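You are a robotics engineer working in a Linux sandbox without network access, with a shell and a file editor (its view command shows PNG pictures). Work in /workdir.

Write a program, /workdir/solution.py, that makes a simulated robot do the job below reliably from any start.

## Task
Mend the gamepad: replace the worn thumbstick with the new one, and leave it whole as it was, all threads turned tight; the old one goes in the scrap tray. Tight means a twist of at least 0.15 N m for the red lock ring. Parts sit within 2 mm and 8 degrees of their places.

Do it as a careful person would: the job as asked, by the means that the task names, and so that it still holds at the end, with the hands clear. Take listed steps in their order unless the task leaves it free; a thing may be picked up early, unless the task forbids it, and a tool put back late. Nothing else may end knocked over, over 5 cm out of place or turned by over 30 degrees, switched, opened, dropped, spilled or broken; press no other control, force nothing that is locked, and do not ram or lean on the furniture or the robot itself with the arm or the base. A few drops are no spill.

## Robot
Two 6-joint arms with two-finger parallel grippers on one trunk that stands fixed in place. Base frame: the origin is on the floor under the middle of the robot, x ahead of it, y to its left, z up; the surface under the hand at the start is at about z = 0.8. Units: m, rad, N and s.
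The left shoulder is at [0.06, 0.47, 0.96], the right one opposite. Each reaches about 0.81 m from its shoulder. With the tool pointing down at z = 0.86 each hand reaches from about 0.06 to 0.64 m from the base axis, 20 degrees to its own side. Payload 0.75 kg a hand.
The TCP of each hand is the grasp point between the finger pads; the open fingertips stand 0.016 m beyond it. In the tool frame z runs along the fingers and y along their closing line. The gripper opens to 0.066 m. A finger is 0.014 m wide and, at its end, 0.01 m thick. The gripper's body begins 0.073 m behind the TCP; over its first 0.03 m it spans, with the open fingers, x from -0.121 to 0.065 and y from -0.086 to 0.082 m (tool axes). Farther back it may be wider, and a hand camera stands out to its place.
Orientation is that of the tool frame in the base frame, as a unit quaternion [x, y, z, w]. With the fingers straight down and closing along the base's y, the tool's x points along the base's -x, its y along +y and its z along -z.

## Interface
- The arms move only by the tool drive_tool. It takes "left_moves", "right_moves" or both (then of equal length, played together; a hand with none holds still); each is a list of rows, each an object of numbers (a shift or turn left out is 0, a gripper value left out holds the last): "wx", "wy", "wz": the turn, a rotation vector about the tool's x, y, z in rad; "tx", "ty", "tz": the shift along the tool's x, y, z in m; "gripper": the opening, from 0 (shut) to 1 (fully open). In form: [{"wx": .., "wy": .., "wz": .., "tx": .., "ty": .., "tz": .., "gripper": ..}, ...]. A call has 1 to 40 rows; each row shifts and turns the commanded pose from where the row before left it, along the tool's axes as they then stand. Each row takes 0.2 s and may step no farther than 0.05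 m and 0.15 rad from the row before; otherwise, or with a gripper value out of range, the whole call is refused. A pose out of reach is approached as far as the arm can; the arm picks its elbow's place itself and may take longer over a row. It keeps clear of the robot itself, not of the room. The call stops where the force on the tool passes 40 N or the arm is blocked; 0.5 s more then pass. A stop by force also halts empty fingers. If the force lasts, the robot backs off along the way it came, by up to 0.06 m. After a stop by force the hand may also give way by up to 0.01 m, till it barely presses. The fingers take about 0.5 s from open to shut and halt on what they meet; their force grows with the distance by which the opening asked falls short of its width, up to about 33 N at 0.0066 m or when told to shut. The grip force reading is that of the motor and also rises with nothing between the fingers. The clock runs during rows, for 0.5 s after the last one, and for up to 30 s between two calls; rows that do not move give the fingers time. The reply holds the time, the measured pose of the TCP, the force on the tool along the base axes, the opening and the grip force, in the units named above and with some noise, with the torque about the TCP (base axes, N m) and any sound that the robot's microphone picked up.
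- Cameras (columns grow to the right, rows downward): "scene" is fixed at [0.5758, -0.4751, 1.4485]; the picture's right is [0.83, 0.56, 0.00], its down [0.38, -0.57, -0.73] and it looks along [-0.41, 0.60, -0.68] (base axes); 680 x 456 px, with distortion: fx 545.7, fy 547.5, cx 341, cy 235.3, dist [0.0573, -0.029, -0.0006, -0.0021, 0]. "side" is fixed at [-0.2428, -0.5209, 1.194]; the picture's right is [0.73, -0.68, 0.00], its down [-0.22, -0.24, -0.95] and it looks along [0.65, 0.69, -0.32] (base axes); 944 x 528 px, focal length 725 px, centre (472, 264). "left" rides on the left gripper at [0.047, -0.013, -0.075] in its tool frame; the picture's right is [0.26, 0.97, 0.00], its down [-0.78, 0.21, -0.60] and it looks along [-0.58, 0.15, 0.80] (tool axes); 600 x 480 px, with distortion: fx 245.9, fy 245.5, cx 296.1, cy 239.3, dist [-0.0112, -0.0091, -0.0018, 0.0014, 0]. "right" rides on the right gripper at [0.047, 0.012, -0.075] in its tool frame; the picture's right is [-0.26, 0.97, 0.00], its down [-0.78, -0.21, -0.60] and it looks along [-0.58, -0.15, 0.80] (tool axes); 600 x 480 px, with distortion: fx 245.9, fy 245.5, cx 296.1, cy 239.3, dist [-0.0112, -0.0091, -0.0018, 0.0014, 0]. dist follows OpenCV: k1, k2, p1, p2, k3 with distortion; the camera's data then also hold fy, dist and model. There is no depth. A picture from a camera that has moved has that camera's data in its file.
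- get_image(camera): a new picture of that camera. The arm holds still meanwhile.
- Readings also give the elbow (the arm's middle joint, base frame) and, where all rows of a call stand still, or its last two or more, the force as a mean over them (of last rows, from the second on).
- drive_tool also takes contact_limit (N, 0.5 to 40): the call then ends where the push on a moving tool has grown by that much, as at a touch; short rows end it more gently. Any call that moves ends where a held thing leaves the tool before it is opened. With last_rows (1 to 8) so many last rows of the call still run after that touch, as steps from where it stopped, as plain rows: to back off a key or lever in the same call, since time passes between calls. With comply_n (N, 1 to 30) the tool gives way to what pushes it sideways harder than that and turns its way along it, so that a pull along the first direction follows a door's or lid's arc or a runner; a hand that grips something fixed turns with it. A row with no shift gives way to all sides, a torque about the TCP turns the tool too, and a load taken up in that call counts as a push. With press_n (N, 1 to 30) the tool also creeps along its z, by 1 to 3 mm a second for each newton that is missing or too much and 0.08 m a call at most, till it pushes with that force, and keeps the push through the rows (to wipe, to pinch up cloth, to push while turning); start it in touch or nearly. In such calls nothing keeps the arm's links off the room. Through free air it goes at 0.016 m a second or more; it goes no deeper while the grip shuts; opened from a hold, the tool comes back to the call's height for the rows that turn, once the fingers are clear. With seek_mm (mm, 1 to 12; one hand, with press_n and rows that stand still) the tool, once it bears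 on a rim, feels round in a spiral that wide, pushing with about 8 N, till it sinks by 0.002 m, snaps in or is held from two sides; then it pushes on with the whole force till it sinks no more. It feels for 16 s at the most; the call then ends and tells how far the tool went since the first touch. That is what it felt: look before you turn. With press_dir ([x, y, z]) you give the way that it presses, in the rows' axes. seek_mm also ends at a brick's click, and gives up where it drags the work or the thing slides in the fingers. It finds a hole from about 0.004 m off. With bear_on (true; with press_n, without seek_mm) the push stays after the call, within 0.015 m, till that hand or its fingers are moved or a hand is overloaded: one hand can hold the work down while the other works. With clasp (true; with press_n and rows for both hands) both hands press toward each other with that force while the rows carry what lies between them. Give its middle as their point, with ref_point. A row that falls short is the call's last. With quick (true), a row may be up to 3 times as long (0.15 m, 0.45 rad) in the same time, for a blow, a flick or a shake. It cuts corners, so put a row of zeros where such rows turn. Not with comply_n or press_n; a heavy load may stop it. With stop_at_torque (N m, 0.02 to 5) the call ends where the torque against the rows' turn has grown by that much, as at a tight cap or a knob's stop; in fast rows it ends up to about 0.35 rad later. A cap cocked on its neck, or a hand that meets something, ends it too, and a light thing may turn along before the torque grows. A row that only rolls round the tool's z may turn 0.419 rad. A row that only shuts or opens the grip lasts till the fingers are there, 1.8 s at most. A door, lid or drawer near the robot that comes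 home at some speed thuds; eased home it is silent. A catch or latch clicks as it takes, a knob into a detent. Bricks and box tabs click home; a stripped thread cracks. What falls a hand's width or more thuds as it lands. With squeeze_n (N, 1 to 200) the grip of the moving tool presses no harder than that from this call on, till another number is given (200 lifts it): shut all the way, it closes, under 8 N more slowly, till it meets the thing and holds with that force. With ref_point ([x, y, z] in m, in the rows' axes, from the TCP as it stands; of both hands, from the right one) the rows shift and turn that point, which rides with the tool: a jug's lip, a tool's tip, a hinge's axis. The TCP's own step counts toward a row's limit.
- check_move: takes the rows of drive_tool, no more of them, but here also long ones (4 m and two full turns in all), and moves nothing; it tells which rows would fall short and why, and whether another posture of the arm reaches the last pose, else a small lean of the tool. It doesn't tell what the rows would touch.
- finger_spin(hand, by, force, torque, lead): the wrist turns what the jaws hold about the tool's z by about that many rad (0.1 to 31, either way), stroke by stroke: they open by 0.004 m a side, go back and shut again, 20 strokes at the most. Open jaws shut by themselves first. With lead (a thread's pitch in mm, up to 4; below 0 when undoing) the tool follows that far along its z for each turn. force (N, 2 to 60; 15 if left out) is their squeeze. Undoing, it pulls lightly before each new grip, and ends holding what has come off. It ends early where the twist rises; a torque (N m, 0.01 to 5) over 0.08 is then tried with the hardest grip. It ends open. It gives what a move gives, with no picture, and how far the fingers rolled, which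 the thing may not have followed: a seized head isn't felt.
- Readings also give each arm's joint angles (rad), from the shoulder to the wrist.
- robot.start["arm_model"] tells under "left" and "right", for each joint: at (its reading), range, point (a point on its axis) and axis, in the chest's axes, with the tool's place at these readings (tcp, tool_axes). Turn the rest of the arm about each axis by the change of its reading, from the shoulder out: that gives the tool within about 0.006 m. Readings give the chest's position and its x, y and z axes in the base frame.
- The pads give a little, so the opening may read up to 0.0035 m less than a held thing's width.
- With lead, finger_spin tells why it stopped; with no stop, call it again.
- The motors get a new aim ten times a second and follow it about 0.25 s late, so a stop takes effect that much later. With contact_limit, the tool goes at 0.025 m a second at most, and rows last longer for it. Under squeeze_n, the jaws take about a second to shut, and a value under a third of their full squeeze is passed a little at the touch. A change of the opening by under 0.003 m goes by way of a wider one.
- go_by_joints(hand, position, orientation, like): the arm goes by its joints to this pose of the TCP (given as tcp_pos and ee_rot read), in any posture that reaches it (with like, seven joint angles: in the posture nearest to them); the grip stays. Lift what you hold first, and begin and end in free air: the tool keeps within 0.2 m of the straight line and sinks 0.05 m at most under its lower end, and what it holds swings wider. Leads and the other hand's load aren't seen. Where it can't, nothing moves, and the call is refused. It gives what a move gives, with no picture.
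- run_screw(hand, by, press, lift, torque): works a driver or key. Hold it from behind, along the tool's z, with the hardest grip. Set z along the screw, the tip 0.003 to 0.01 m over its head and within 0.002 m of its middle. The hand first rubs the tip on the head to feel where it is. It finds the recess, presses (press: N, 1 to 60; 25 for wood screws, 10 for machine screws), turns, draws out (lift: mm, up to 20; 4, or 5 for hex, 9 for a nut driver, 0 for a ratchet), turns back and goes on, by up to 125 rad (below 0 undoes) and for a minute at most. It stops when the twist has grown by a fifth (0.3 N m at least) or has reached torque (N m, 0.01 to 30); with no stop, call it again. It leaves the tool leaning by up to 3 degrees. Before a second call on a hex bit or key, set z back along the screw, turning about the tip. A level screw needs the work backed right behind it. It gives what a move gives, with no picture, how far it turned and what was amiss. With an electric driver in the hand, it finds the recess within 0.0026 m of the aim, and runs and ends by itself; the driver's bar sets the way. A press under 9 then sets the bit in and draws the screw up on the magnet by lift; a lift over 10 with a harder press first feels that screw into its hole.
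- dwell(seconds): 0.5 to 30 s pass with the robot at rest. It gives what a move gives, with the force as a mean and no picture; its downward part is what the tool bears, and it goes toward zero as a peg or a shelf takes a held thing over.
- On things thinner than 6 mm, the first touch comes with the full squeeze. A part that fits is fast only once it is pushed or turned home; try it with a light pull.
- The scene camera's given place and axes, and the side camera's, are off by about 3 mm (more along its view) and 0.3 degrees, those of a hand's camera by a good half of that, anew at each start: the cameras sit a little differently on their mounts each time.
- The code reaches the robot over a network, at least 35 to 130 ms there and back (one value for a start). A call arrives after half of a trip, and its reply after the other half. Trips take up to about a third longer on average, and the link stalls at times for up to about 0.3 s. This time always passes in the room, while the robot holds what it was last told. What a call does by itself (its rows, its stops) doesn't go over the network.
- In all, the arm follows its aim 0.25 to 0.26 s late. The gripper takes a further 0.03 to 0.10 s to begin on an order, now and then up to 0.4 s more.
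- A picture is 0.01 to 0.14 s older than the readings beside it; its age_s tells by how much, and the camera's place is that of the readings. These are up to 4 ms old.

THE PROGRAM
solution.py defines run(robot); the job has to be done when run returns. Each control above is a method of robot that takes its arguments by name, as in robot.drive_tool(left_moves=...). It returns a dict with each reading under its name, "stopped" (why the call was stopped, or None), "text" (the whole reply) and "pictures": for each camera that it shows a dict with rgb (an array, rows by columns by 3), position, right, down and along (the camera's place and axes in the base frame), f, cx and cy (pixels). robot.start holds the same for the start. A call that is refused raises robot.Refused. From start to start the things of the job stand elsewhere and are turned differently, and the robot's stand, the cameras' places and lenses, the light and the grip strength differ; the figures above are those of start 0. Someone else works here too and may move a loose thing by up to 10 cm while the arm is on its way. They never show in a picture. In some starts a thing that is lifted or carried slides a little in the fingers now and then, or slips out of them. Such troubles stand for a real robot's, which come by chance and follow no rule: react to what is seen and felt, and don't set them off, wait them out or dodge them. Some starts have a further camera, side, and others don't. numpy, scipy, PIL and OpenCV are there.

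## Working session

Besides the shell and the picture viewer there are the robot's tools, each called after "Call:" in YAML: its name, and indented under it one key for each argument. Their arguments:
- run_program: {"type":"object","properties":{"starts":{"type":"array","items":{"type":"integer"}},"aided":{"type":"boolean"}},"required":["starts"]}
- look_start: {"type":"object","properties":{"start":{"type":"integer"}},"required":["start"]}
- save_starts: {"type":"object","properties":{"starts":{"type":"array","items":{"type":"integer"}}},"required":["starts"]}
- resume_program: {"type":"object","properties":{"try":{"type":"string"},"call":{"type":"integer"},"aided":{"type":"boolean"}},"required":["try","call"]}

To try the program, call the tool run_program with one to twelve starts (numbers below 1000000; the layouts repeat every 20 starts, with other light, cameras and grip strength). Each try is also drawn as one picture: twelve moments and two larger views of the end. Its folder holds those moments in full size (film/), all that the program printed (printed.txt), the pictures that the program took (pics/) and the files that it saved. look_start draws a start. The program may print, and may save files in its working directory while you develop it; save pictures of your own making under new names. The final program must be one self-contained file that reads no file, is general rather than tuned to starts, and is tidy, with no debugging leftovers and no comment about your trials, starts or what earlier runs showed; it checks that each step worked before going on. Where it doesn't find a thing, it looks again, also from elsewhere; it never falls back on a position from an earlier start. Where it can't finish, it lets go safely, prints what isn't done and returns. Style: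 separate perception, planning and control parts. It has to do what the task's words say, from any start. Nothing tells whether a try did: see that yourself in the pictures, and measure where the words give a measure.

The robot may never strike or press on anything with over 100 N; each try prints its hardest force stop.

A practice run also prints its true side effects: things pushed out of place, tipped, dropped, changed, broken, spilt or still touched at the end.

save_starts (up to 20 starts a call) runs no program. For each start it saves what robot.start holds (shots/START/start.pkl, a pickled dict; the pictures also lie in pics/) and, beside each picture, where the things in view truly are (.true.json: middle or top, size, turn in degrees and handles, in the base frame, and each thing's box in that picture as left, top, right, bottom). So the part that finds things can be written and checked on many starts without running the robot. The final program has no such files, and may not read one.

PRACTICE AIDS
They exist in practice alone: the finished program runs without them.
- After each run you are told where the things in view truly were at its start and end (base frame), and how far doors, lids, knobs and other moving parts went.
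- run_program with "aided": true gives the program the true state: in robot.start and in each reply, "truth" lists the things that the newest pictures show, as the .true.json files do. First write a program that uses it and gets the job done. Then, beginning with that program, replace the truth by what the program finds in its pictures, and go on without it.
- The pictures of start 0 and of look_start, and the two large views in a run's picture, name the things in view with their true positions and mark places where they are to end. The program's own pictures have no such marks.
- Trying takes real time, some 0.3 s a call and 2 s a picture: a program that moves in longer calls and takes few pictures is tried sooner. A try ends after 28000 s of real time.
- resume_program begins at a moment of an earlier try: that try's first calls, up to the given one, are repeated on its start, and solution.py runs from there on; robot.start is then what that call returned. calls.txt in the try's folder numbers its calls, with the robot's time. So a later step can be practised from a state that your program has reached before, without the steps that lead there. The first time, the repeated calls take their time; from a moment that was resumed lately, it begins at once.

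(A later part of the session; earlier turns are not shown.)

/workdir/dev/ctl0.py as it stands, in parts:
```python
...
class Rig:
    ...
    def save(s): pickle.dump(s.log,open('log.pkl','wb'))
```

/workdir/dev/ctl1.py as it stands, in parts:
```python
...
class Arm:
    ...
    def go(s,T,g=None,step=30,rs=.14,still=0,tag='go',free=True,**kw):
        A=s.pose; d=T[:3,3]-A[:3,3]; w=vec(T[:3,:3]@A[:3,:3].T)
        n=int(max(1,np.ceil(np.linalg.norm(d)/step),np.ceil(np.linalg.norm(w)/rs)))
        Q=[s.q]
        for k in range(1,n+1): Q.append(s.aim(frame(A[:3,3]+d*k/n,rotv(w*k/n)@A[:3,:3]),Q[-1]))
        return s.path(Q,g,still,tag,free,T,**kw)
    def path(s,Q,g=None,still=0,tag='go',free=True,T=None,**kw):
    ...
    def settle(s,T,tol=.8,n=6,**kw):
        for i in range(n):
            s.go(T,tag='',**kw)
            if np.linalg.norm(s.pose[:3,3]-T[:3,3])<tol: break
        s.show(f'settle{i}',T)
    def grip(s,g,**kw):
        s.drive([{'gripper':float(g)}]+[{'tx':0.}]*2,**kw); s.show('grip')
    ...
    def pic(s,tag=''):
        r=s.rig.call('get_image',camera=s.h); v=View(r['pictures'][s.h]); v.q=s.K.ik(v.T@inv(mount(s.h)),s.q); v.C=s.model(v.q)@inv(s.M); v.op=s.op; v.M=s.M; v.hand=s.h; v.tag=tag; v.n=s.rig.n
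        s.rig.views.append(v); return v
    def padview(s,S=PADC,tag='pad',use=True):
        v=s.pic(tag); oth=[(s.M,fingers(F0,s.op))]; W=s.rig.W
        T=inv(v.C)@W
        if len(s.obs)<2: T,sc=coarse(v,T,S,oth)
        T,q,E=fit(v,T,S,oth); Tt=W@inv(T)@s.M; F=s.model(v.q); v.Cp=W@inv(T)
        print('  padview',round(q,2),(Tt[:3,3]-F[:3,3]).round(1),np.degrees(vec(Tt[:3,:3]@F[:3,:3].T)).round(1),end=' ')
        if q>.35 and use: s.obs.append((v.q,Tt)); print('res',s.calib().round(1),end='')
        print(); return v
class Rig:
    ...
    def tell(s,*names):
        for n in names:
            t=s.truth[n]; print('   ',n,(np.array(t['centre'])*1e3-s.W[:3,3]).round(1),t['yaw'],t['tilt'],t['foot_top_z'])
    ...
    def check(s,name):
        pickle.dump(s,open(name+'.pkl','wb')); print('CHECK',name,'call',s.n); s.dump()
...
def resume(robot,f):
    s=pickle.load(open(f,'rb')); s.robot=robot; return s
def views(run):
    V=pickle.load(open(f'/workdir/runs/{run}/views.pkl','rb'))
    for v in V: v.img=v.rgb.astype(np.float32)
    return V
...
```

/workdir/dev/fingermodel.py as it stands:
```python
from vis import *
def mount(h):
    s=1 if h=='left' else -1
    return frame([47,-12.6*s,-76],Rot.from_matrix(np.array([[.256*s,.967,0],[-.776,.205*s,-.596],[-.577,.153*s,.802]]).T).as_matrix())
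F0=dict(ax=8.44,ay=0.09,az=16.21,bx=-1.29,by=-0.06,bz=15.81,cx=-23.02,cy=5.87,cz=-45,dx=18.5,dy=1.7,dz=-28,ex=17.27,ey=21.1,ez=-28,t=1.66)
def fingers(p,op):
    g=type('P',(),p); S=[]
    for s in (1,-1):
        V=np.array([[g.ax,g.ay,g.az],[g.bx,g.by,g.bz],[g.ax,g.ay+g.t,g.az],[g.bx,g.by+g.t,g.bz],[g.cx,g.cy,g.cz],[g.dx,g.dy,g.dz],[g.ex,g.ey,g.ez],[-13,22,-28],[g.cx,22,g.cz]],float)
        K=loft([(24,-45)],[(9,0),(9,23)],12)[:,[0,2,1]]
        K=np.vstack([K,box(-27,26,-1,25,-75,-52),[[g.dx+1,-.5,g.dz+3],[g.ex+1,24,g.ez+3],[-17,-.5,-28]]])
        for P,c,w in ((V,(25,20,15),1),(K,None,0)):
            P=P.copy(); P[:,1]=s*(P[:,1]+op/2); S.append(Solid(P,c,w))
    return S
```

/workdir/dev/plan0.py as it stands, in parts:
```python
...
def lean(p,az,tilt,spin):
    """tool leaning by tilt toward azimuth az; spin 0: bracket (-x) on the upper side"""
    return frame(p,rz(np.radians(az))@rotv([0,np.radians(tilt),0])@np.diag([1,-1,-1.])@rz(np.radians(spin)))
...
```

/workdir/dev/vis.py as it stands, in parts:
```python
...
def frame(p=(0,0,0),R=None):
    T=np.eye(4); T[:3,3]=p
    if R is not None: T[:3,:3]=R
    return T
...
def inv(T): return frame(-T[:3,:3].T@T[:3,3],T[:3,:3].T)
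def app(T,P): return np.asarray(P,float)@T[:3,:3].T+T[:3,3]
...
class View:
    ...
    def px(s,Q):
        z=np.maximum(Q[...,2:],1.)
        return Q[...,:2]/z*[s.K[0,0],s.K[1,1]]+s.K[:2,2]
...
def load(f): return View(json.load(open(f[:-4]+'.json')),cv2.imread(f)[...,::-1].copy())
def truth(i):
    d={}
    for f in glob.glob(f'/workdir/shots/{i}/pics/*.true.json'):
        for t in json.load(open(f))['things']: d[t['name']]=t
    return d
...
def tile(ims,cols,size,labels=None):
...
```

View /workdir/pics/a.png

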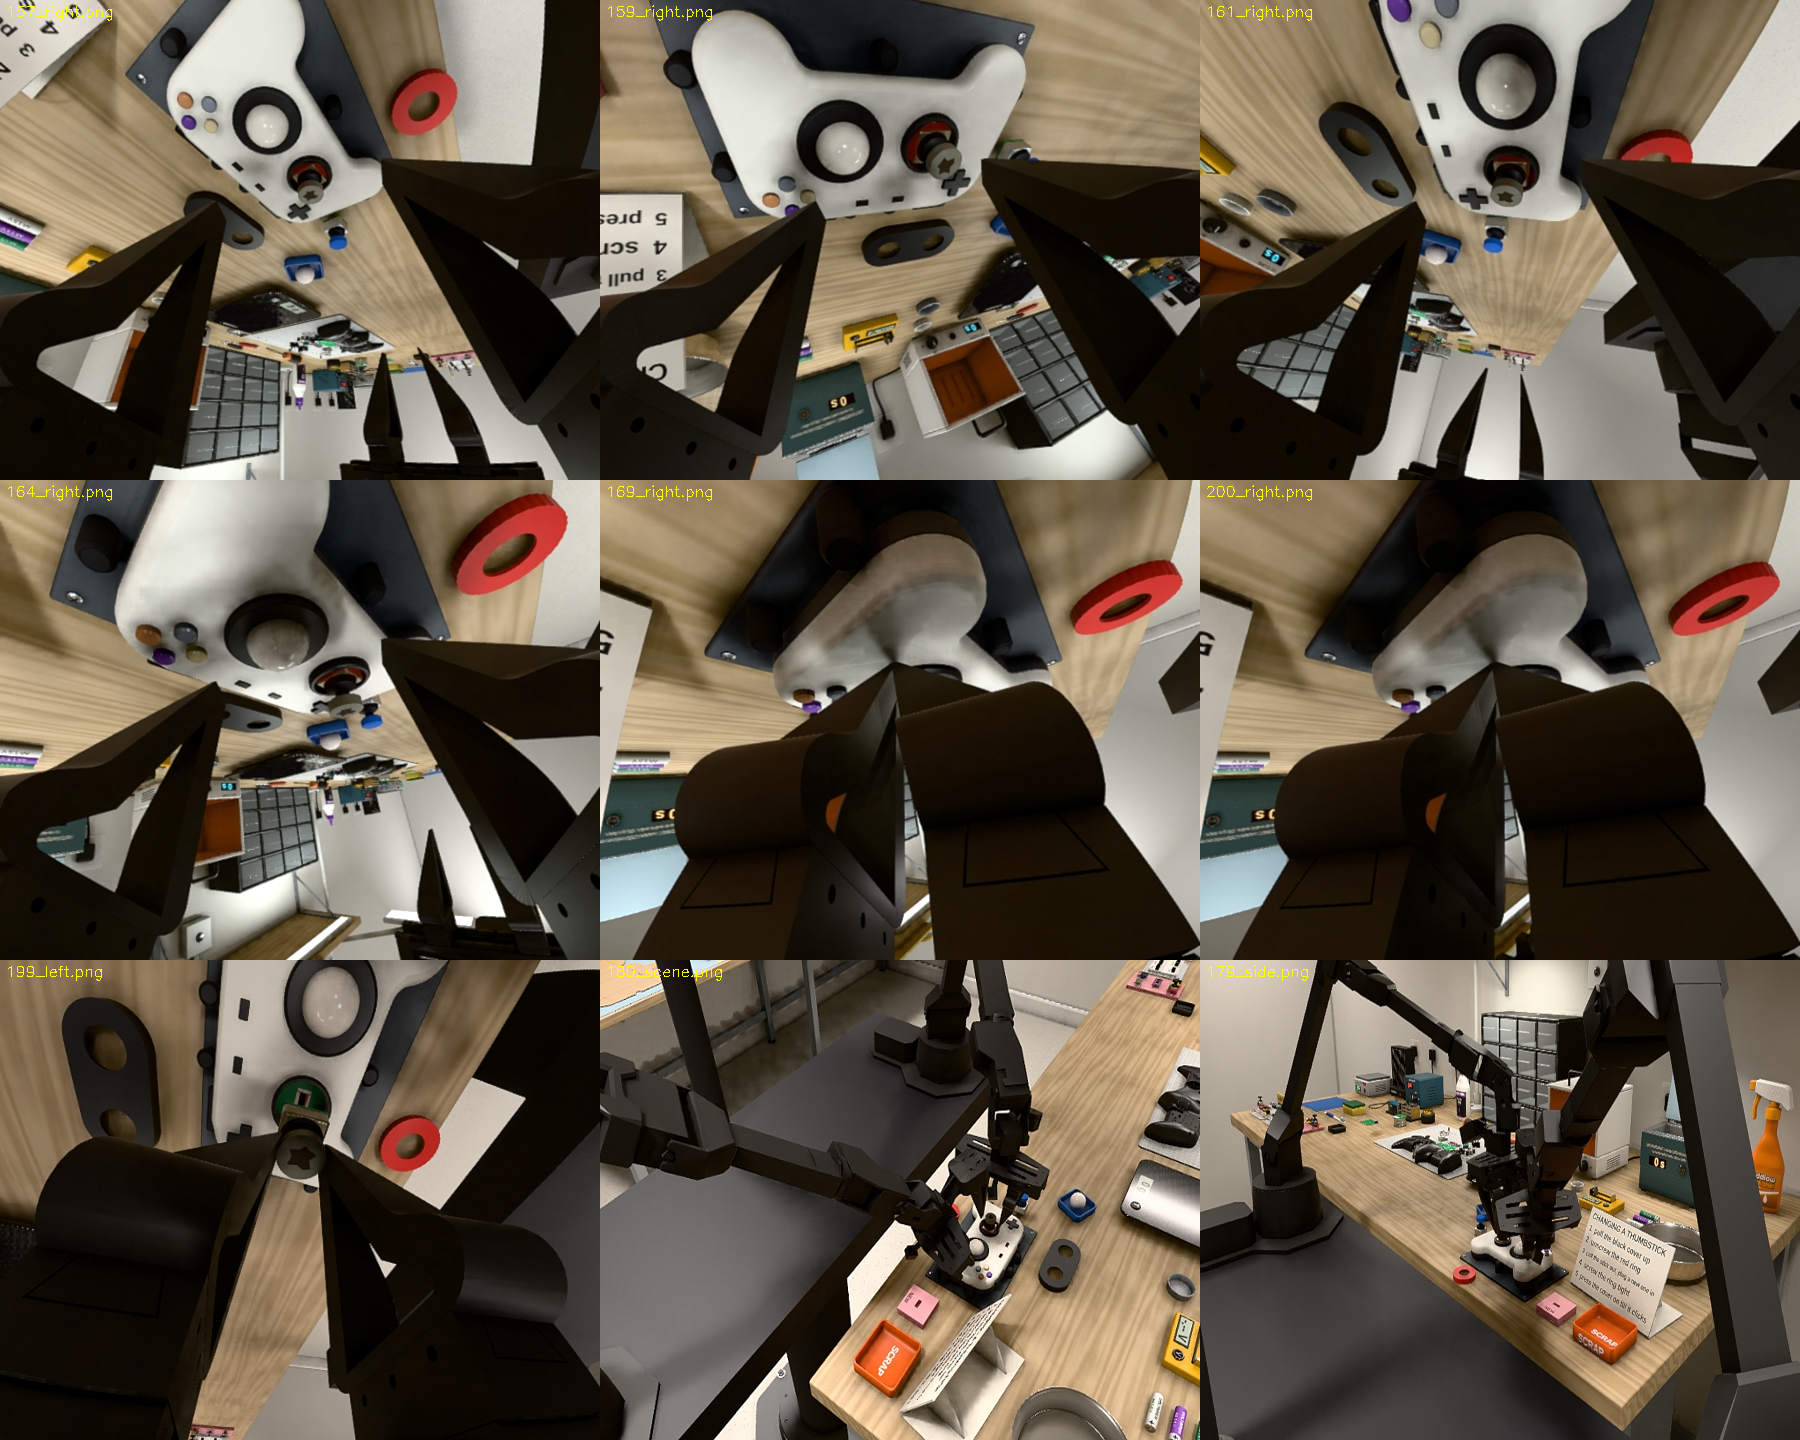

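```bash
cd /workdir; cat > solution.py <<'E'
import sys; sys.path.insert(0,'/workdir/dev')
from plan0 import *
def run(robot):
    R=resume(robot,'/workdir/runs/012_start0/pulled.pkl'); L=R.arms['left']; Rt=R.arms['right']; o=R.W[:3,3]
    c=o+[0,25,0]
    Rt.go(frame([0,-5,30])@Rt.pose,step=8); Rt.go(lean(o+[-60,-110,110],-118,40,0),g=1)
    # the right camera looks at the old stick in the left hand
    for yaw in (90,45,0,-45):
        L.go(mk(c+[0,0,130],yaw),tag='')
        if yaw==90: Rt.go(lean(c+[-15,-50,120],-118,50,0)@frame([-25,0,-10]))
        Rt.pic('old side'); R.tell('worn thumbstick')
    Rt.go(lean(o+[-100,-200,160],-118,30,0)); Rt.go(mk([200,-380,1020],0))
    az=114
    L.go(lean(o+[-31,-200,130],az,30,0)); L.go(lean(o+[-31,-240,90],az,30,0)); L.pic('tray'); L.go(lean(o+[-33,-236,50],az,30,0),step=8); L.pic('tray'); R.tell('worn thumbstick')
    L.grip(.6); L.go(lean(o+[-33,-226,100],az,30,0),step=10); L.pic('tray'); R.tell('worn thumbstick')
    L.go(mk(c+[0,0,120],0),g=1)
    for yaw,z in ((0,70),(90,70),(-90,70),(-180,70),(-90,55)):
        T=mk(c,yaw); cam=app(T,inv(L.M)[:3,3])-c
        L.go(mk(c+[-cam[0]*.7,-cam[1]*.7,80],yaw),tag=''); L.go(mk(c+[-cam[0]*.7,-cam[1]*.7,z],yaw),tag=''); L.padview(PADN,'socket',use=False)
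    n=np.array(R.truth['new thumbstick']['centre'])*1e3; n[2]=800
    for yaw in (-180,-135,-90,-45,0,45,90):
        T=mk(n,yaw); cam=app(T,inv(L.M)[:3,3])-n
        L.go(mk(n+[cam[0]*.4,cam[1]*.4,75],yaw),tag=''); L.pic('new')
    R.check('looked')
E
```

```text
(no output)
```

Call:
resume_program:
  try: "012_start0"
  call: 167
  aided: true

```text
start 0: the program ran to its end; ended at 260 s after 51 calls; force stops 0; side effects: none; picture: runs/013_start0/film.png
truly, at the start (base frame, m): new thumbstick middle [0.384, 0.216, 0.82], turned 3.0 degrees; red lock ring middle [0.363, 0.121, 0.835], turned -90.0 degrees; black oval cover middle [0.363, 0.095, 0.837], turned -90.0 degrees; worn thumbstick middle [0.363, 0.121, 0.836], turned -90.0 degrees; pad scrap top [0.332, -0.153, 0.804], turned -90.0 degrees; spare part block middle [0.325, -0.057, 0.806], turned -90.0 degrees; scrap tray middle [0.332, -0.153, 0.811], turned -90.0 degrees; white gamepad middle [0.367, 0.095, 0.826], turned -90.0 degrees; repair card middle [0.444, -0.117, 0.85], turned -97.0 degrees; white trackball middle [0.47, 0.285, 0.818], turned -114.0 degrees; blue parts tray middle [0.47, 0.285, 0.808], turned -114.0 degrees; kitchen scale tare button middle [0.564, 0.335, 0.819], slid to -0.0 (shut 0.0, open 0.002); grey resin ball cup middle [0.67, 0.22, 0.806], turned -90.0 degrees; steel parts dish middle [0.6, -0.13, 0.821], turned -90.0 degrees; kitchen scale middle [0.65, 0.39, 0.809], turned -90.0 degrees; cell tester key middle [0.688, 0.092, 0.818], slid to -0.0 (shut 0.0, open 0.002)
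truly, at the end (base frame, m): new thumbstick middle [0.384, 0.216, 0.82], turned 3.0 degrees; red lock ring middle [0.271, 0.134, 0.804], turned -53.0 degrees; black oval cover middle [0.489, 0.147, 0.806], turned -90.0 degrees; worn thumbstick middle [0.324, -0.139, 0.814], turned -63.0 degrees; pad scrap top [0.333, -0.154, 0.804], turned -90.0 degrees; white gamepad middle [0.366, 0.094, 0.826], turned -91.0 degrees; white trackball middle [0.47, 0.285, 0.818], turned -114.0 degrees; blue parts tray middle [0.47, 0.285, 0.808], turned -114.0 degrees; kitchen scale tare button middle [0.564, 0.335, 0.819], slid to -0.0 (shut 0.0, open 0.002); spare part block middle [0.325, -0.057, 0.806], turned -90.0 degrees; grey resin ball cup middle [0.67, 0.22, 0.806], turned -90.0 degrees; repair card middle [0.444, -0.117, 0.85], turned -97.0 degrees; cell tester key middle [0.688, 0.092, 0.818], slid to -0.0 (shut 0.0, open 0.002); kitchen scale middle [0.65, 0.39, 0.809], turned -90.0 degrees; cell tester middle [0.71, 0.12, 0.814], turned -90.0 degrees; sprung contact middle [0.719, 0.145, 0.824], slid to -0.0 (shut 0.0, open 0.005)
truly, parts that move: kitchen scale tare button slides from 0 (shut) to 2 (open) mm: -0 at the start, -0 to -0 on the way, -0 at the end; cell tester key slides from 0 (shut) to 2 (open) mm: -0 at the start, -0 to -0 on the way, -0 at the end; top drawer slides from 0 (shut) to 315 (open) mm: 0 at the start, 0 to 0 on the way, 0 at the end; sprung contact slides from 0 (shut) to 5 (open) mm: -0 at the start, -0 to -0 on the way, -0 at the end
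168 r go [-13.3 -61.5  77.5] ('err', [-0.3, 2.1, 0.2], [-0.0, -0.8, -0.1]) lag [ -9 -23  11  -4   6 -38] F [ 4.4  7.6 -4.4] [ 0.22 -0.08 -0.04] op 0.2 25.8  
169 r go [ -62.9 -105.4  112.7] ('err', [-2.9, 4.6, 2.7], [1.6, 1.1, -1.3]) lag [ -4 -21  11 -19  -6   3] F [ 4.7  7.8 -1.8] [-0.18  0.18 -0.05] op 66.0 0.1  
171 r go [-12.  -17.1 144.1] ('err', [-0.9, 0.5, -1.5], [-0.2, 0.6, -0.0]) lag [-4  2  0 -4  1  4] F [ -6. -10.   1.] [ 0.4  -0.19 -0.01] op 66.0 0.1  
    worn thumbstick [  3.  21. 107.] -89.0 0 [0.887, 0.927]
    worn thumbstick [ -1.  24. 105.] -134.0 1 [0.884, 0.925]
    worn thumbstick [ -3.  27. 103.] -180.0 1 [0.883, 0.924]
    worn thumbstick [  0.  31. 104.] 136.0 1 [0.884, 0.924]
179 r go [ -99.3 -199.1  162.2] ('err', [0.7, 0.9, 2.2], [0.8, -0.7, 0.3]) lag [ -3 -14   1  -5   1   8] F [ 3.3  6.6 -1.3] [ 0.22 -0.07 -0.01] op 66.0 0.0  
180 r go [-166.3 -474.5  221.1] ('err', [-3.3, 0.5, 1.1], [0.9, -0.6, 0.5]) lag [ -7 -20   7  -1   4   6] F [2.8 2.3 1.9] [ 0.04 -0.21  0.  ] op 66.0 0.0  
181 l go [ -36.5 -200.5  126.3] ('err', [-5.5, -0.5, -3.7], [0.7, -0.1, -0.9]) lag [ -4   8 -18  10 -10   0] F [-4.7  8.9 -0.2] [0.16 0.03 0.01] op 17.4 32.8  
182 l go [ -33.5 -239.1   87.6] ('err', [-2.5, 0.9, -2.4], [0.8, -0.2, -0.6]) lag [ -2   8 -15   5 -10   9] F [-4.7 12.6 -0.5] [-0.17  0.05  0.01] op 17.4 32.8  
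184 l go [ -35.4 -236.4   48.3] ('err', [-2.4, -0.4, -1.7], [0.1, 0.1, -0.1]) lag [-6  8  0 10 -7  1] F [ 1.9 -4.5  7.3] [ 0.09  0.1  -0.06] op 17.4 33.4  
    worn thumbstick [ -30. -246.   24.] 114.0 30 [0.801, 0.846]
186 l grip [ -35.6 -235.5   46.1]  lag [-6  8 -6 11 -4 -2] F [-0.9  0.3  2.1] [0.   0.04 0.01] op 40.1 0.1  
187 l go [ -35.5 -226.1   93.5] ('err', [-2.5, -0.1, -6.5], [0.8, -0.1, -0.7]) lag [ -7 -17 -12  12  -7   3] F [ 0.8 -2.4 -4.7] [-0.09 -0.11  0.03] op 40.1 0.1  
    worn thumbstick [ -39. -234.   14.] -63.0 90 [0.804, 0.825]
189 l go [  0.5  23.8 124.4] ('err', [0.5, -1.2, 4.4], [-0.5, -0.2, -0.0]) lag [ -3 -10   6   6  -6   6] F [ 6.9 -8.  -1.4] [-0.05 -0.2  -0.01] op 65.4 0.1  
  padview 0.83 [-0.2  2.2 -0.7] [-0.6 -0.4  0.3] 
  padview 0.89 [0.2 1.3 0.2] [-0.7  0.2  0.5] 
  padview 0.81 [1.  1.4 0.5] [-0.   0.4  0.6] 
  padview 0.76 [1.5 1.3 0. ] [-0.7  0.9  0.4] 
  padview 0.84 [0.8 1.1 0.7] [0.1 0.1 0.6] 
CHECK looked call 218
```

```bash
cd /workdir/dev; cat > t10.py <<'E'
from ctl1 import *
V=views('013_start0'); R=pickle.load(open('../runs/013_start0/looked.pkl','rb')); o=R.W[:3,3]
def crop(v,p,rad,g=.6,n=400):
    Q=app(inv(v.C),p); c=v.px(Q); r=rad*v.K[0,0]/Q[2]; sc=n/(2*r)
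    return cv2.warpAffine((255*(v.rgb/255.)**g).astype(np.uint8),np.array([[sc,0,-(c[0]-r)*sc],[0,sc,-(c[1]-r)*sc]]),(n,n),flags=cv2.INTER_CUBIC)
ims=[crop(v,o+[0,25,105],36) for v in V if v.tag=='old side']+[crop(v,o+[0,25,25],26) for v in V if v.tag=='socket']+[crop(v,[384,216,820],32) for v in V if v.tag=='new']
save('../pics/a.png',tile(ims,4,(400,400)))
E
python t10.py
```

```text
(no output)
```

View /workdir/pics/a.png

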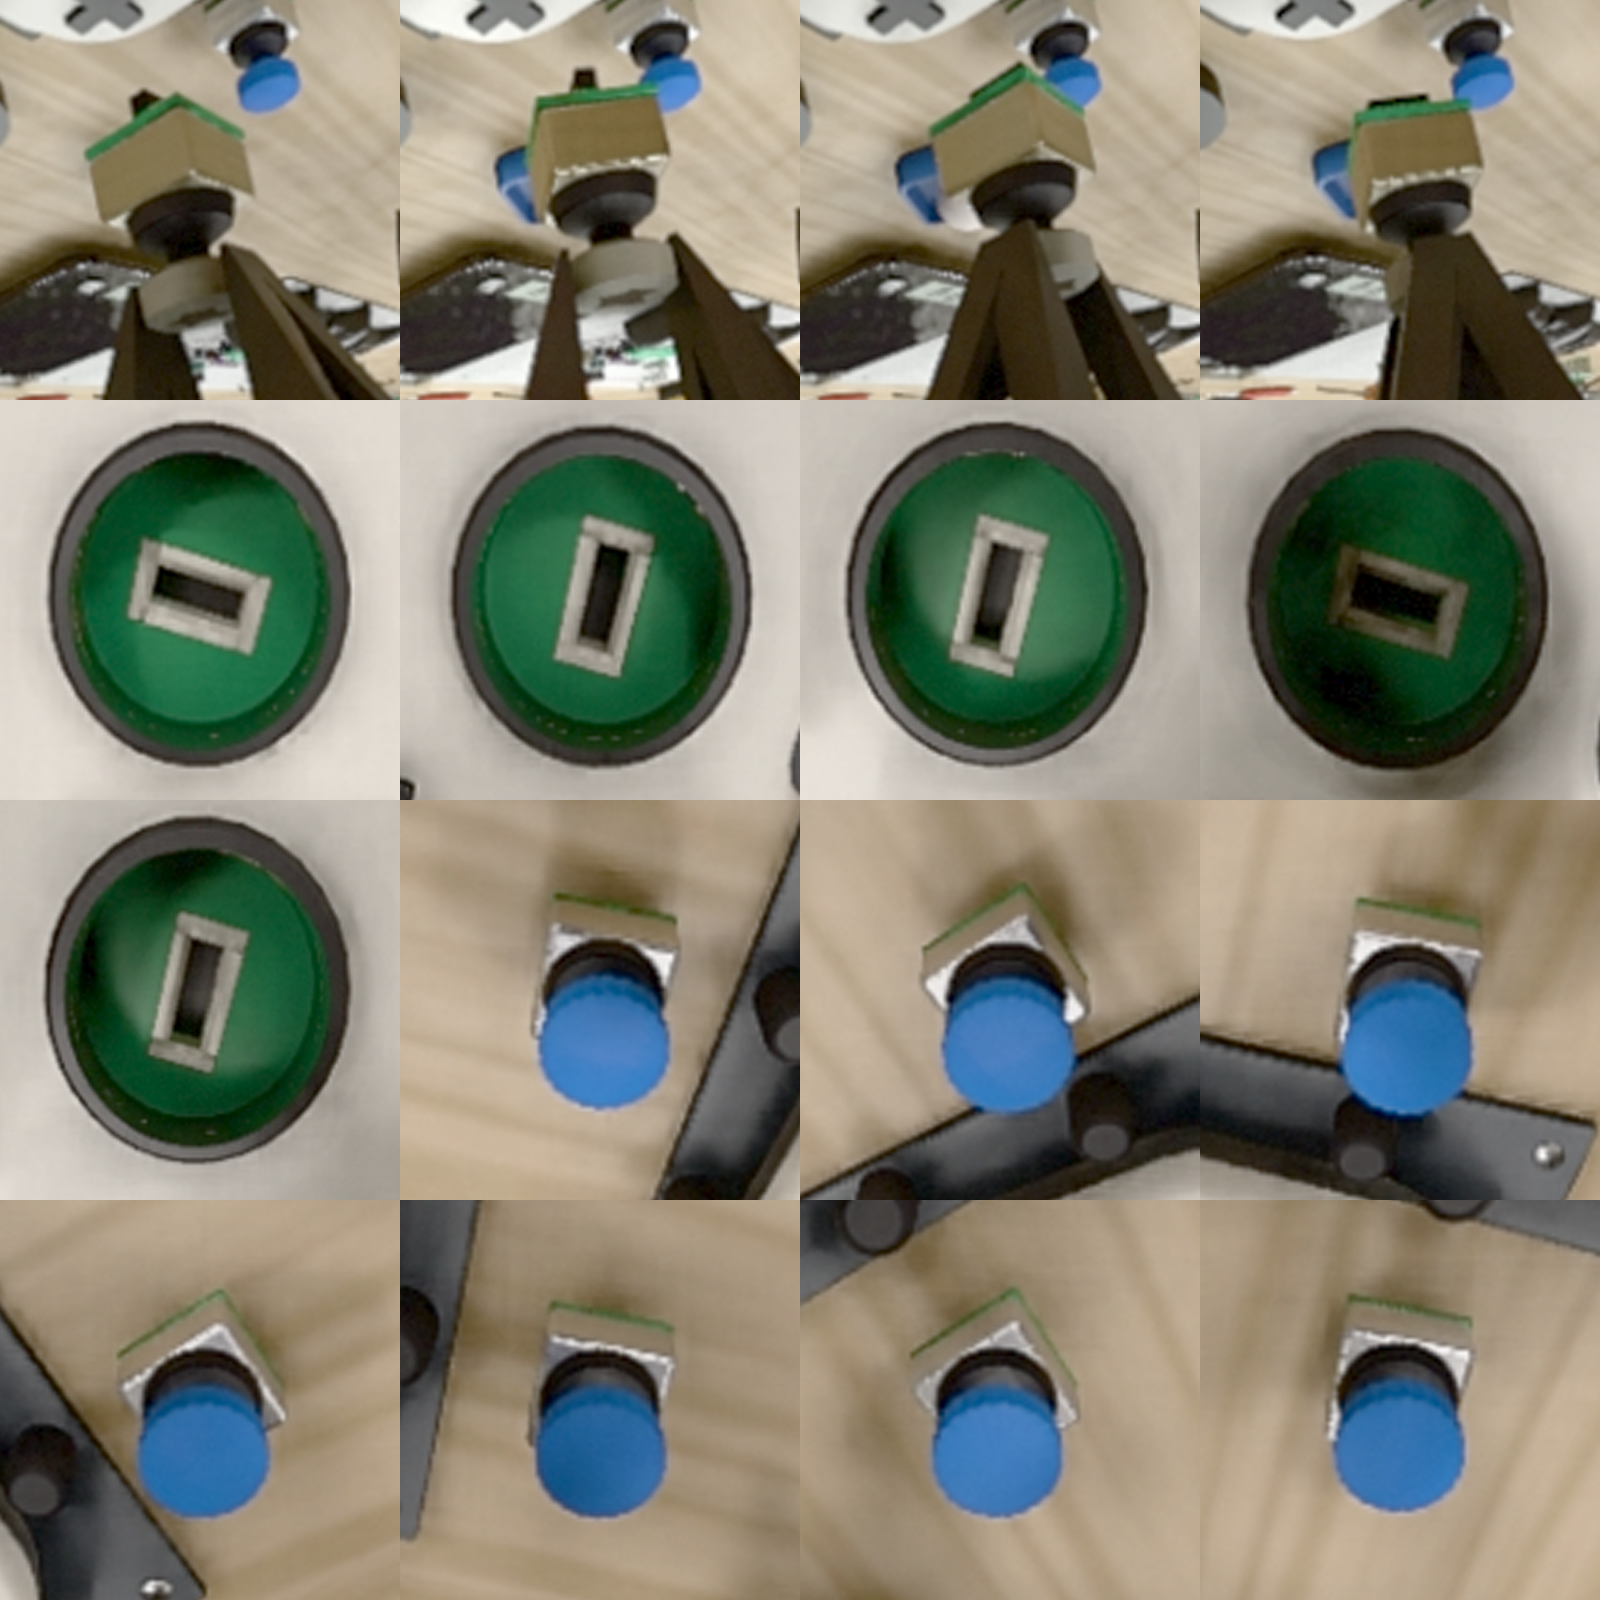

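```bash
cd /workdir; cat > solution.py <<'E'
import sys; sys.path.insert(0,'/workdir/dev')
from plan0 import *
def run(robot):
    R=resume(robot,'/workdir/runs/013_start0/looked.pkl'); L=R.arms['left']; Rt=R.arms['right']; o=R.W[:3,3]
    c=o+[-.7,24.8,0]; n=np.array([384,216,800.])
    G=lambda p,z,yaw: mk(p+[0,0,z],yaw)@frame([-3,0,0])
    L.go(G(n,80,3),g=.55); L.settle(G(n,62,3)); L.go(G(n,46,3),step=4); L.pic('atnew'); L.grip(0,squeeze_n=20); L.pic('newheld'); R.tell('new thumbstick')
    L.go(G(n,100,3),step=8); L.pic('newheld'); R.tell('new thumbstick')
    L.go(G(c,130,93)); 
    Rt.go(lean(o+[-100,-200,160],-118,30,0)); Rt.go(lean(c+[-15,-50,100],-118,55,0)@frame([-25,0,-10]))
    for yaw in (93,60,30,0,-30,-60,-87):
        L.go(G(c,130,yaw),tag=''); Rt.pic('new side'); L.pic('newheld')
    Rt.go(lean(o+[-100,-200,160],-118,30,0))
    L.go(G(c,90,-87)); L.settle(G(c,80,-87)); L.padview(PADN,'newheld',use=False); R.tell('new thumbstick','white gamepad')
    R.check('over')
    for z in (74,71,69,67,65,63,61,59,57,55,52,49):
        r=L.go(G(c,z,-87),step=2,free=False,tag=f'z{z}')
        if z in (69,65,61,55,49) or 'heard' in r: L.pic('ins'); R.tell('new thumbstick')
        if 'heard' in r: break
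    R.check('in')
E
```

```text
(no output)
```

Call:
resume_program:
  try: "013_start0"
  call: 218
  aided: true

```text
start 0: the program ran to its end; ended at 322 s after 62 calls; force stops 0; side effects: pad stick is still touched; picture: runs/014_start0/film.png
truly, at the start (base frame, m): new thumbstick middle [0.384, 0.216, 0.82], turned 3.0 degrees; red lock ring middle [0.363, 0.121, 0.835], turned -90.0 degrees; black oval cover middle [0.363, 0.095, 0.837], turned -90.0 degrees; worn thumbstick middle [0.363, 0.121, 0.836], turned -90.0 degrees; pad scrap top [0.332, -0.153, 0.804], turned -90.0 degrees; spare part block middle [0.325, -0.057, 0.806], turned -90.0 degrees; scrap tray middle [0.332, -0.153, 0.811], turned -90.0 degrees; white gamepad middle [0.367, 0.095, 0.826], turned -90.0 degrees; repair card middle [0.444, -0.117, 0.85], turned -97.0 degrees; white trackball middle [0.47, 0.285, 0.818], turned -114.0 degrees; blue parts tray middle [0.47, 0.285, 0.808], turned -114.0 degrees; kitchen scale tare button middle [0.564, 0.335, 0.819], slid to -0.0 (shut 0.0, open 0.002); grey resin ball cup middle [0.67, 0.22, 0.806], turned -90.0 degrees; steel parts dish middle [0.6, -0.13, 0.821], turned -90.0 degrees; kitchen scale middle [0.65, 0.39, 0.809], turned -90.0 degrees; cell tester key middle [0.688, 0.092, 0.818], slid to -0.0 (shut 0.0, open 0.002)
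truly, at the end (base frame, m): new thumbstick middle [0.365, 0.119, 0.842], turned -90.0 degrees; red lock ring middle [0.271, 0.134, 0.804], turned -53.0 degrees; black oval cover middle [0.489, 0.147, 0.806], turned -90.0 degrees; worn thumbstick middle [0.325, -0.139, 0.814], turned -65.0 degrees; pad scrap top [0.333, -0.154, 0.804], turned -90.0 degrees; white gamepad middle [0.366, 0.094, 0.826], turned -91.0 degrees; spare part block middle [0.325, -0.057, 0.806], turned -90.0 degrees; scrap tray middle [0.333, -0.154, 0.811], turned -90.0 degrees; white trackball middle [0.47, 0.285, 0.818], turned -114.0 degrees; blue parts tray middle [0.47, 0.285, 0.808], turned -114.0 degrees; repair card middle [0.444, -0.117, 0.85], turned -97.0 degrees; kitchen scale tare button middle [0.564, 0.335, 0.819], slid to -0.0 (shut 0.0, open 0.002); cell tester key middle [0.688, 0.092, 0.818], slid to -0.0 (shut 0.0, open 0.002); grey resin ball cup middle [0.67, 0.22, 0.806], turned -90.0 degrees; white battery cell middle [0.679, 0.0, 0.807], turned -90.0 degrees; steel parts dish middle [0.6, -0.13, 0.821], turned -90.0 degrees
truly, parts that move: kitchen scale tare button slides from 0 (shut) to 2 (open) mm: -0 at the start, -0 to -0 on the way, -0 at the end; cell tester key slides from 0 (shut) to 2 (open) mm: -0 at the start, -0 to -0 on the way, -0 at the end; sprung contact slides from 0 (shut) to 5 (open) mm: -0 at the start, -0 to -0 on the way, -0 at the end
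. ] [ 0.05  0.19 -0.01] op 18.0 19.8  
262 l settle5 [-1.4 22.2 78.4] ('err', [-0.8, 0.4, -1.6], [0.1, 0.2, 0.3]) lag [  0 -13 -11   0  -2   3] F [-1.5  0.4 -4.1] [-0.15 -0.08  0.03] op 18.0 19.4  
  padview 0.75 [-0.6  3.3  1.6] [-2.3 -0.4  0.1] 
    new thumbstick [-1. 24. 53.] -87.0 0 [0.833, 0.873]
    white gamepad [ 3. -1. 26.] -91.0 0 [0.805, 0.847]
CHECK over call 263
264 l z74 [-0.8 22.3 75. ] ('err', [-0.3, 0.4, 1.0], [0.0, -0.1, -0.2]) lag [  0  10   4   5 -12   2] F [-0.4  0.7  7. ] [ 0.18  0.12 -0.07] op 18.0 19.3  
265 l z71 [ 0.4 21.6 74.3] ('err', [0.9, -0.2, 3.3], [-0.3, -0.2, -0.0]) lag [  1  13   8   4 -12  10] F [ 1.4 -0.3 11.2] [ 0.16  0.21 -0.11] op 18.0 19.8  
266 l z69 [ 0.9 22.2 73.2] ('err', [1.4, 0.4, 4.2], [-0.4, -0.3, 0.3]) lag [  5  16   6   3 -11   5] F [ 1.2  0.  12.1] [ 0.17  0.24 -0.06] op 18.0 19.7  
    new thumbstick [ 0. 23. 49.] -88.0 4 [0.828, 0.869]
268 l z67 [ 1.3 22.2 72.8] ('err', [1.9, 0.4, 5.8], [-0.6, -0.4, 0.2]) lag [  5  20   5   3 -10  -1] F [ 1.   0.8 12.6] [0.13 0.3  0.  ] op 18.1 19.7  
269 l z65 [ 2.5 22.6 72. ] ('err', [3.0, 0.7, 7.0], [-0.7, -0.8, 0.2]) lag [ 7 23  3  6 -6  2] F [ 0.   2.8 14.5] [0.08 0.29 0.04] op 18.2 20.7  
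    new thumbstick [ 1. 24. 47.] -88.0 9 [0.825, 0.869]
271 l z63 [ 4.7 25.2 68.8] ('err', [5.2, 3.4, 5.8], [-0.2, -0.6, 0.6]) lag [13 18  3 15 -9  0] F [-2.9  5.8 10.4] [0.03 0.   0.  ] op 18.4 20.3  
272 l z61 [ 6.4 26.1 64.4] ('err', [6.9, 4.3, 3.4], [-0.2, -0.6, 0.6]) lag [17 13  7 14 -9  2] F [-0.4  3.9  9.7] [ 0.29  0.07 -0.11] op 18.4 20.5  
    new thumbstick [ 2. 25. 42.] -89.0 17 [0.819, 0.866]
274 l z59 [ 6.4 25.3 64.1] ('err', [7.0, 3.5, 5.1], [-0.6, -0.7, 0.9]) lag [16 18  6 12 -5  6] F [ 4.7 -1.8 13.5] [ 0.32  0.07 -0.15] op 18.4 20.7  
275 l z57 [ 6.4 24.8 64. ] ('err', [6.9, 3.0, 7.0], [-0.7, -0.9, 0.7]) lag [16 22  5 12  0  0] F [ 4.4 -0.4 15.1] [ 0.27  0.03 -0.07] op 18.4 20.4  
276 l z55 [ 6.6 23.4 63.7] ('err', [7.1, 1.6, 8.7], [-0.8, -1.0, 0.5]) lag [14 22 11 13 -4  3] F [-0.4  3.6 14.7] [ 0.07 -0.09 -0.11] op 18.4 20.5  
    new thumbstick [ 2. 25. 42.] -90.0 15 [0.819, 0.864]
278 l z52 [ 6.5 22.3 63.5] ('err', [7.1, 0.5, 11.5], [-1.0, -1.1, 0.8]) lag [ 12  27  14  13 -12   3] F [ 0.1  3.6 19.7] [ 0.27  0.16 -0.14] op 18.4 20.6  
279 l z49 [ 6.6 21.9 63.4] ('err', [7.2, 0.1, 14.4], [-1.3, -1.3, 0.4]) lag [ 13  34  13  11 -12   2] F [-1.1  5.  24. ] [ 0.38  0.19 -0.13] op 18.4 20.6  
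    new thumbstick [ 2. 24. 42.] -90.0 16 [0.819, 0.864]
CHECK in call 280
```

```bash
cd /workdir/dev; head -30 ../runs/014_start0/printed.txt | cut -c1-170; cat > t10.py <<'E'
from ctl1 import *
V=views('014_start0'); R=pickle.load(open('../runs/014_start0/in.pkl','rb')); o=R.W[:3,3]
def crop(v,p,rad,g=.6,n=400):
    Q=app(inv(v.C),p); c=v.px(Q); r=rad*v.K[0,0]/Q[2]; sc=n/(2*r)
    return cv2.warpAffine((255*(v.rgb/255.)**g).astype(np.uint8),np.array([[sc,0,-(c[0]-r)*sc],[0,sc,-(c[1]-r)*sc]]),(n,n),flags=cv2.INTER_CUBIC)
H=[v for v in V if v.tag=='newheld']
ims=[crop(v,o+[0,25,105],32) for v in V if v.tag=='new side']+[crop(v,app(v.C@v.M,[3,0,22]),32) for v in H[:2]+H[-2:]+[v for v in V if v.tag=='ins']]
save('../pics/a.png',tile(ims,4,(400,400)))
E
python t10.py
```

```text
219 l go [ 24.3 120.4  79.8] ('err', [0.3, -0.8, -0.2], [-0.0, 0.2, -0.3]) lag [ -3 -21   9  -2 -11   4] F [ 7.4 -5.6 -1.9] [-0.06  0.04  0.03] op 36.8 0.1  
224 l settle4 [ 23.8 121.4  61.5] ('err', [-0.2, 0.2, -0.5], [0.1, 0.3, -0.3]) lag [ 1  4  8  2 -9  5] F [-0.3  0.2  2. ] [-0.02  0.04  0.06] op 36.8 0.2  
225 l go [ 23.8 121.5  46.2] ('err', [-0.2, 0.3, 0.2], [0.0, 0.1, 0.3]) lag [  1   7   5   0 -10   5] F [ 0.9 -0.4  3.3] [0.02 0.18 0.04] op 36.8 0.0  
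227 l grip [ 23.7 121.7  45.4]  lag [ 1  6  3  3 -6  0] F [-1.1  0.5  4.8] [ 0.04 -0.06 -0.06] op 18.0 19.2  
    new thumbstick [ 21. 121.  20.] 3.0 0 [0.8, 0.84]
229 l go [ 24.1 120.1 100.3] ('err', [0.1, -1.1, 0.3], [-0.2, -0.0, 0.1]) lag [  0 -18  -8   7  -3  -1] F [ 0.1 -0.7 -4.2] [-0.06 -0.12 -0.01] op 18.0 19.1  
    new thumbstick [ 22. 119.  75.] 3.0 0 [0.855, 0.895]
231 l go [ -1.9  27.5 130. ] ('err', [-1.1, -0.3, -0.0], [0.2, 0.1, -0.2]) lag [-1  6 -8  2 -8  7] F [-5.2  5.9 -1.6] [-0.13 -0.05  0.04] op 18.0 19.2  
232 r go [ -98.9 -200.9  153.8] ('err', [1.1, -0.9, -6.2], [-0.9, 1.1, -0.4]) lag [ 9  5  3  4 -6  7] F [-2.8 -4.7 -0.7] [-0.21  0.06  0.03] op 66.1 0.1  
233 r go [-13.7 -19.2 129.1] ('err', [-0.9, 0.6, 2.9], [-0.1, -0.1, 0.3]) lag [ 3  9  2  4 -6  4] F [-5.1 -5.9  1.7] [-0.18  0.08  0.02] op 66.1 0.0  
255 r go [ -96.5 -196.4  163. ] ('err', [3.5, 3.6, 3.0], [1.4, -1.2, 0.0]) lag [ -3 -18   4   0   2   4] F [ 2.5  5.6 -1. ] [ 0.2  -0.11 -0.04] op 66.1 0.1  
256 l go [-9.4 15.  91.5] ('err', [-8.8, -6.8, 1.5], [0.2, -0.0, -3.7]) lag [ -3   8   7   4 -15   7] F [ 0.7 -0.9  3. ] [ 0.05  0.19 -0.01] op 18.0 19.8  
262 l settle5 [-1.4 22.2 78.4] ('err', [-0.8, 0.4, -1.6], [0.1, 0.2, 0.3]) lag [  0 -13 -11   0  -2   3] F [-1.5  0.4 -4.1] [-0.15 -0.08  0.03] op 18.0 19.4  
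  padview 0.75 [-0.6  3.3  1.6] [-2.3 -0.4  0.1] 
    new thumbstick [-1. 24. 53.] -87.0 0 [0.833, 0.873]
    white gamepad [ 3. -1. 26.] -91.0 0 [0.805, 0.847]
CHECK over call 263
264 l z74 [-0.8 22.3 75. ] ('err', [-0.3, 0.4, 1.0], [0.0, -0.1, -0.2]) lag [  0  10   4   5 -12   2] F [-0.4  0.7  7. ] [ 0.18  0.12 -0.07] op 18.0 19.3  
265 l z71 [ 0.4 21.6 74.3] ('err', [0.9, -0.2, 3.3], [-0.3, -0.2, -0.0]) lag [  1  13   8   4 -12  10] F [ 1.4 -0.3 11.2] [ 0.16  0.21 -0.11] op 18.0 19.8  
266 l z69 [ 0.9 22.2 73.2] ('err', [1.4, 0.4, 4.2], [-0.4, -0.3, 0.3]) lag [  5  16   6   3 -11   5] F [ 1.2  0.  12.1] [ 0.17  0.24 -0.06] op 18.0 19.7  
    new thumbstick [ 0. 23. 49.] -88.0 4 [0.828, 0.869]
268 l z67 [ 1.3 22.2 72.8] ('err', [1.9, 0.4, 5.8], [-0.6, -0.4, 0.2]) lag [  5  20   5   3 -10  -1] F [ 1.   0.8 12.6] [0.13 0.3  0.  ] op 18.1 19.7  
269 l z65 [ 2.5 22.6 72. ] ('err', [3.0, 0.7, 7.0], [-0.7, -0.8, 0.2]) lag [ 7 23  3  6 -6  2] F [ 0.   2.8 14.5] [0.08 0.29 0.04] op 18.2 20.7  
    new thumbstick [ 1. 24. 47.] -88.0 9 [0.825, 0.869]
271 l z63 [ 4.7 25.2 68.8] ('err', [5.2, 3.4, 5.8], [-0.2, -0.6, 0.6]) lag [13 18  3 15 -9  0] F [-2.9  5.8 10.4] [0.03 0.   0.  ] op 18.4 20.3  
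272 l z61 [ 6.4 26.1 64.4] ('err', [6.9, 4.3, 3.4], [-0.2, -0.6, 0.6]) lag [17 13  7 14 -9  2] F [-0.4  3.9  9.7] [ 0.29  0.07 -0.11] op 18.4 20.5  
    new thumbstick [ 2. 25. 42.] -89.0 17 [0.819, 0.866]
274 l z59 [ 6.4 25.3 64.1] ('err', [7.0, 3.5, 5.1], [-0.6, -0.7, 0.9]) lag [16 18  6 12 -5  6] F [ 4.7 -1.8 13.5] [ 0.32  0.07 -0.15] op 18.4 20.7  
275 l z57 [ 6.4 24.8 64. ] ('err', [6.9, 3.0, 7.0], [-0.7, -0.9, 0.7]) lag [16 22  5 12  0  0] F [ 4.4 -0.4 15.1] [ 0.27  0.03 -0.07] op 18.4 20.4  
276 l z55 [ 6.6 23.4 63.7] ('err', [7.1, 1.6, 8.7], [-0.8, -1.0, 0.5]) lag [14 22 11 13 -4  3] F [-0.4  3.6 14.7] [ 0.07 -0.09 -0.11] op 18.4 20.5  
```

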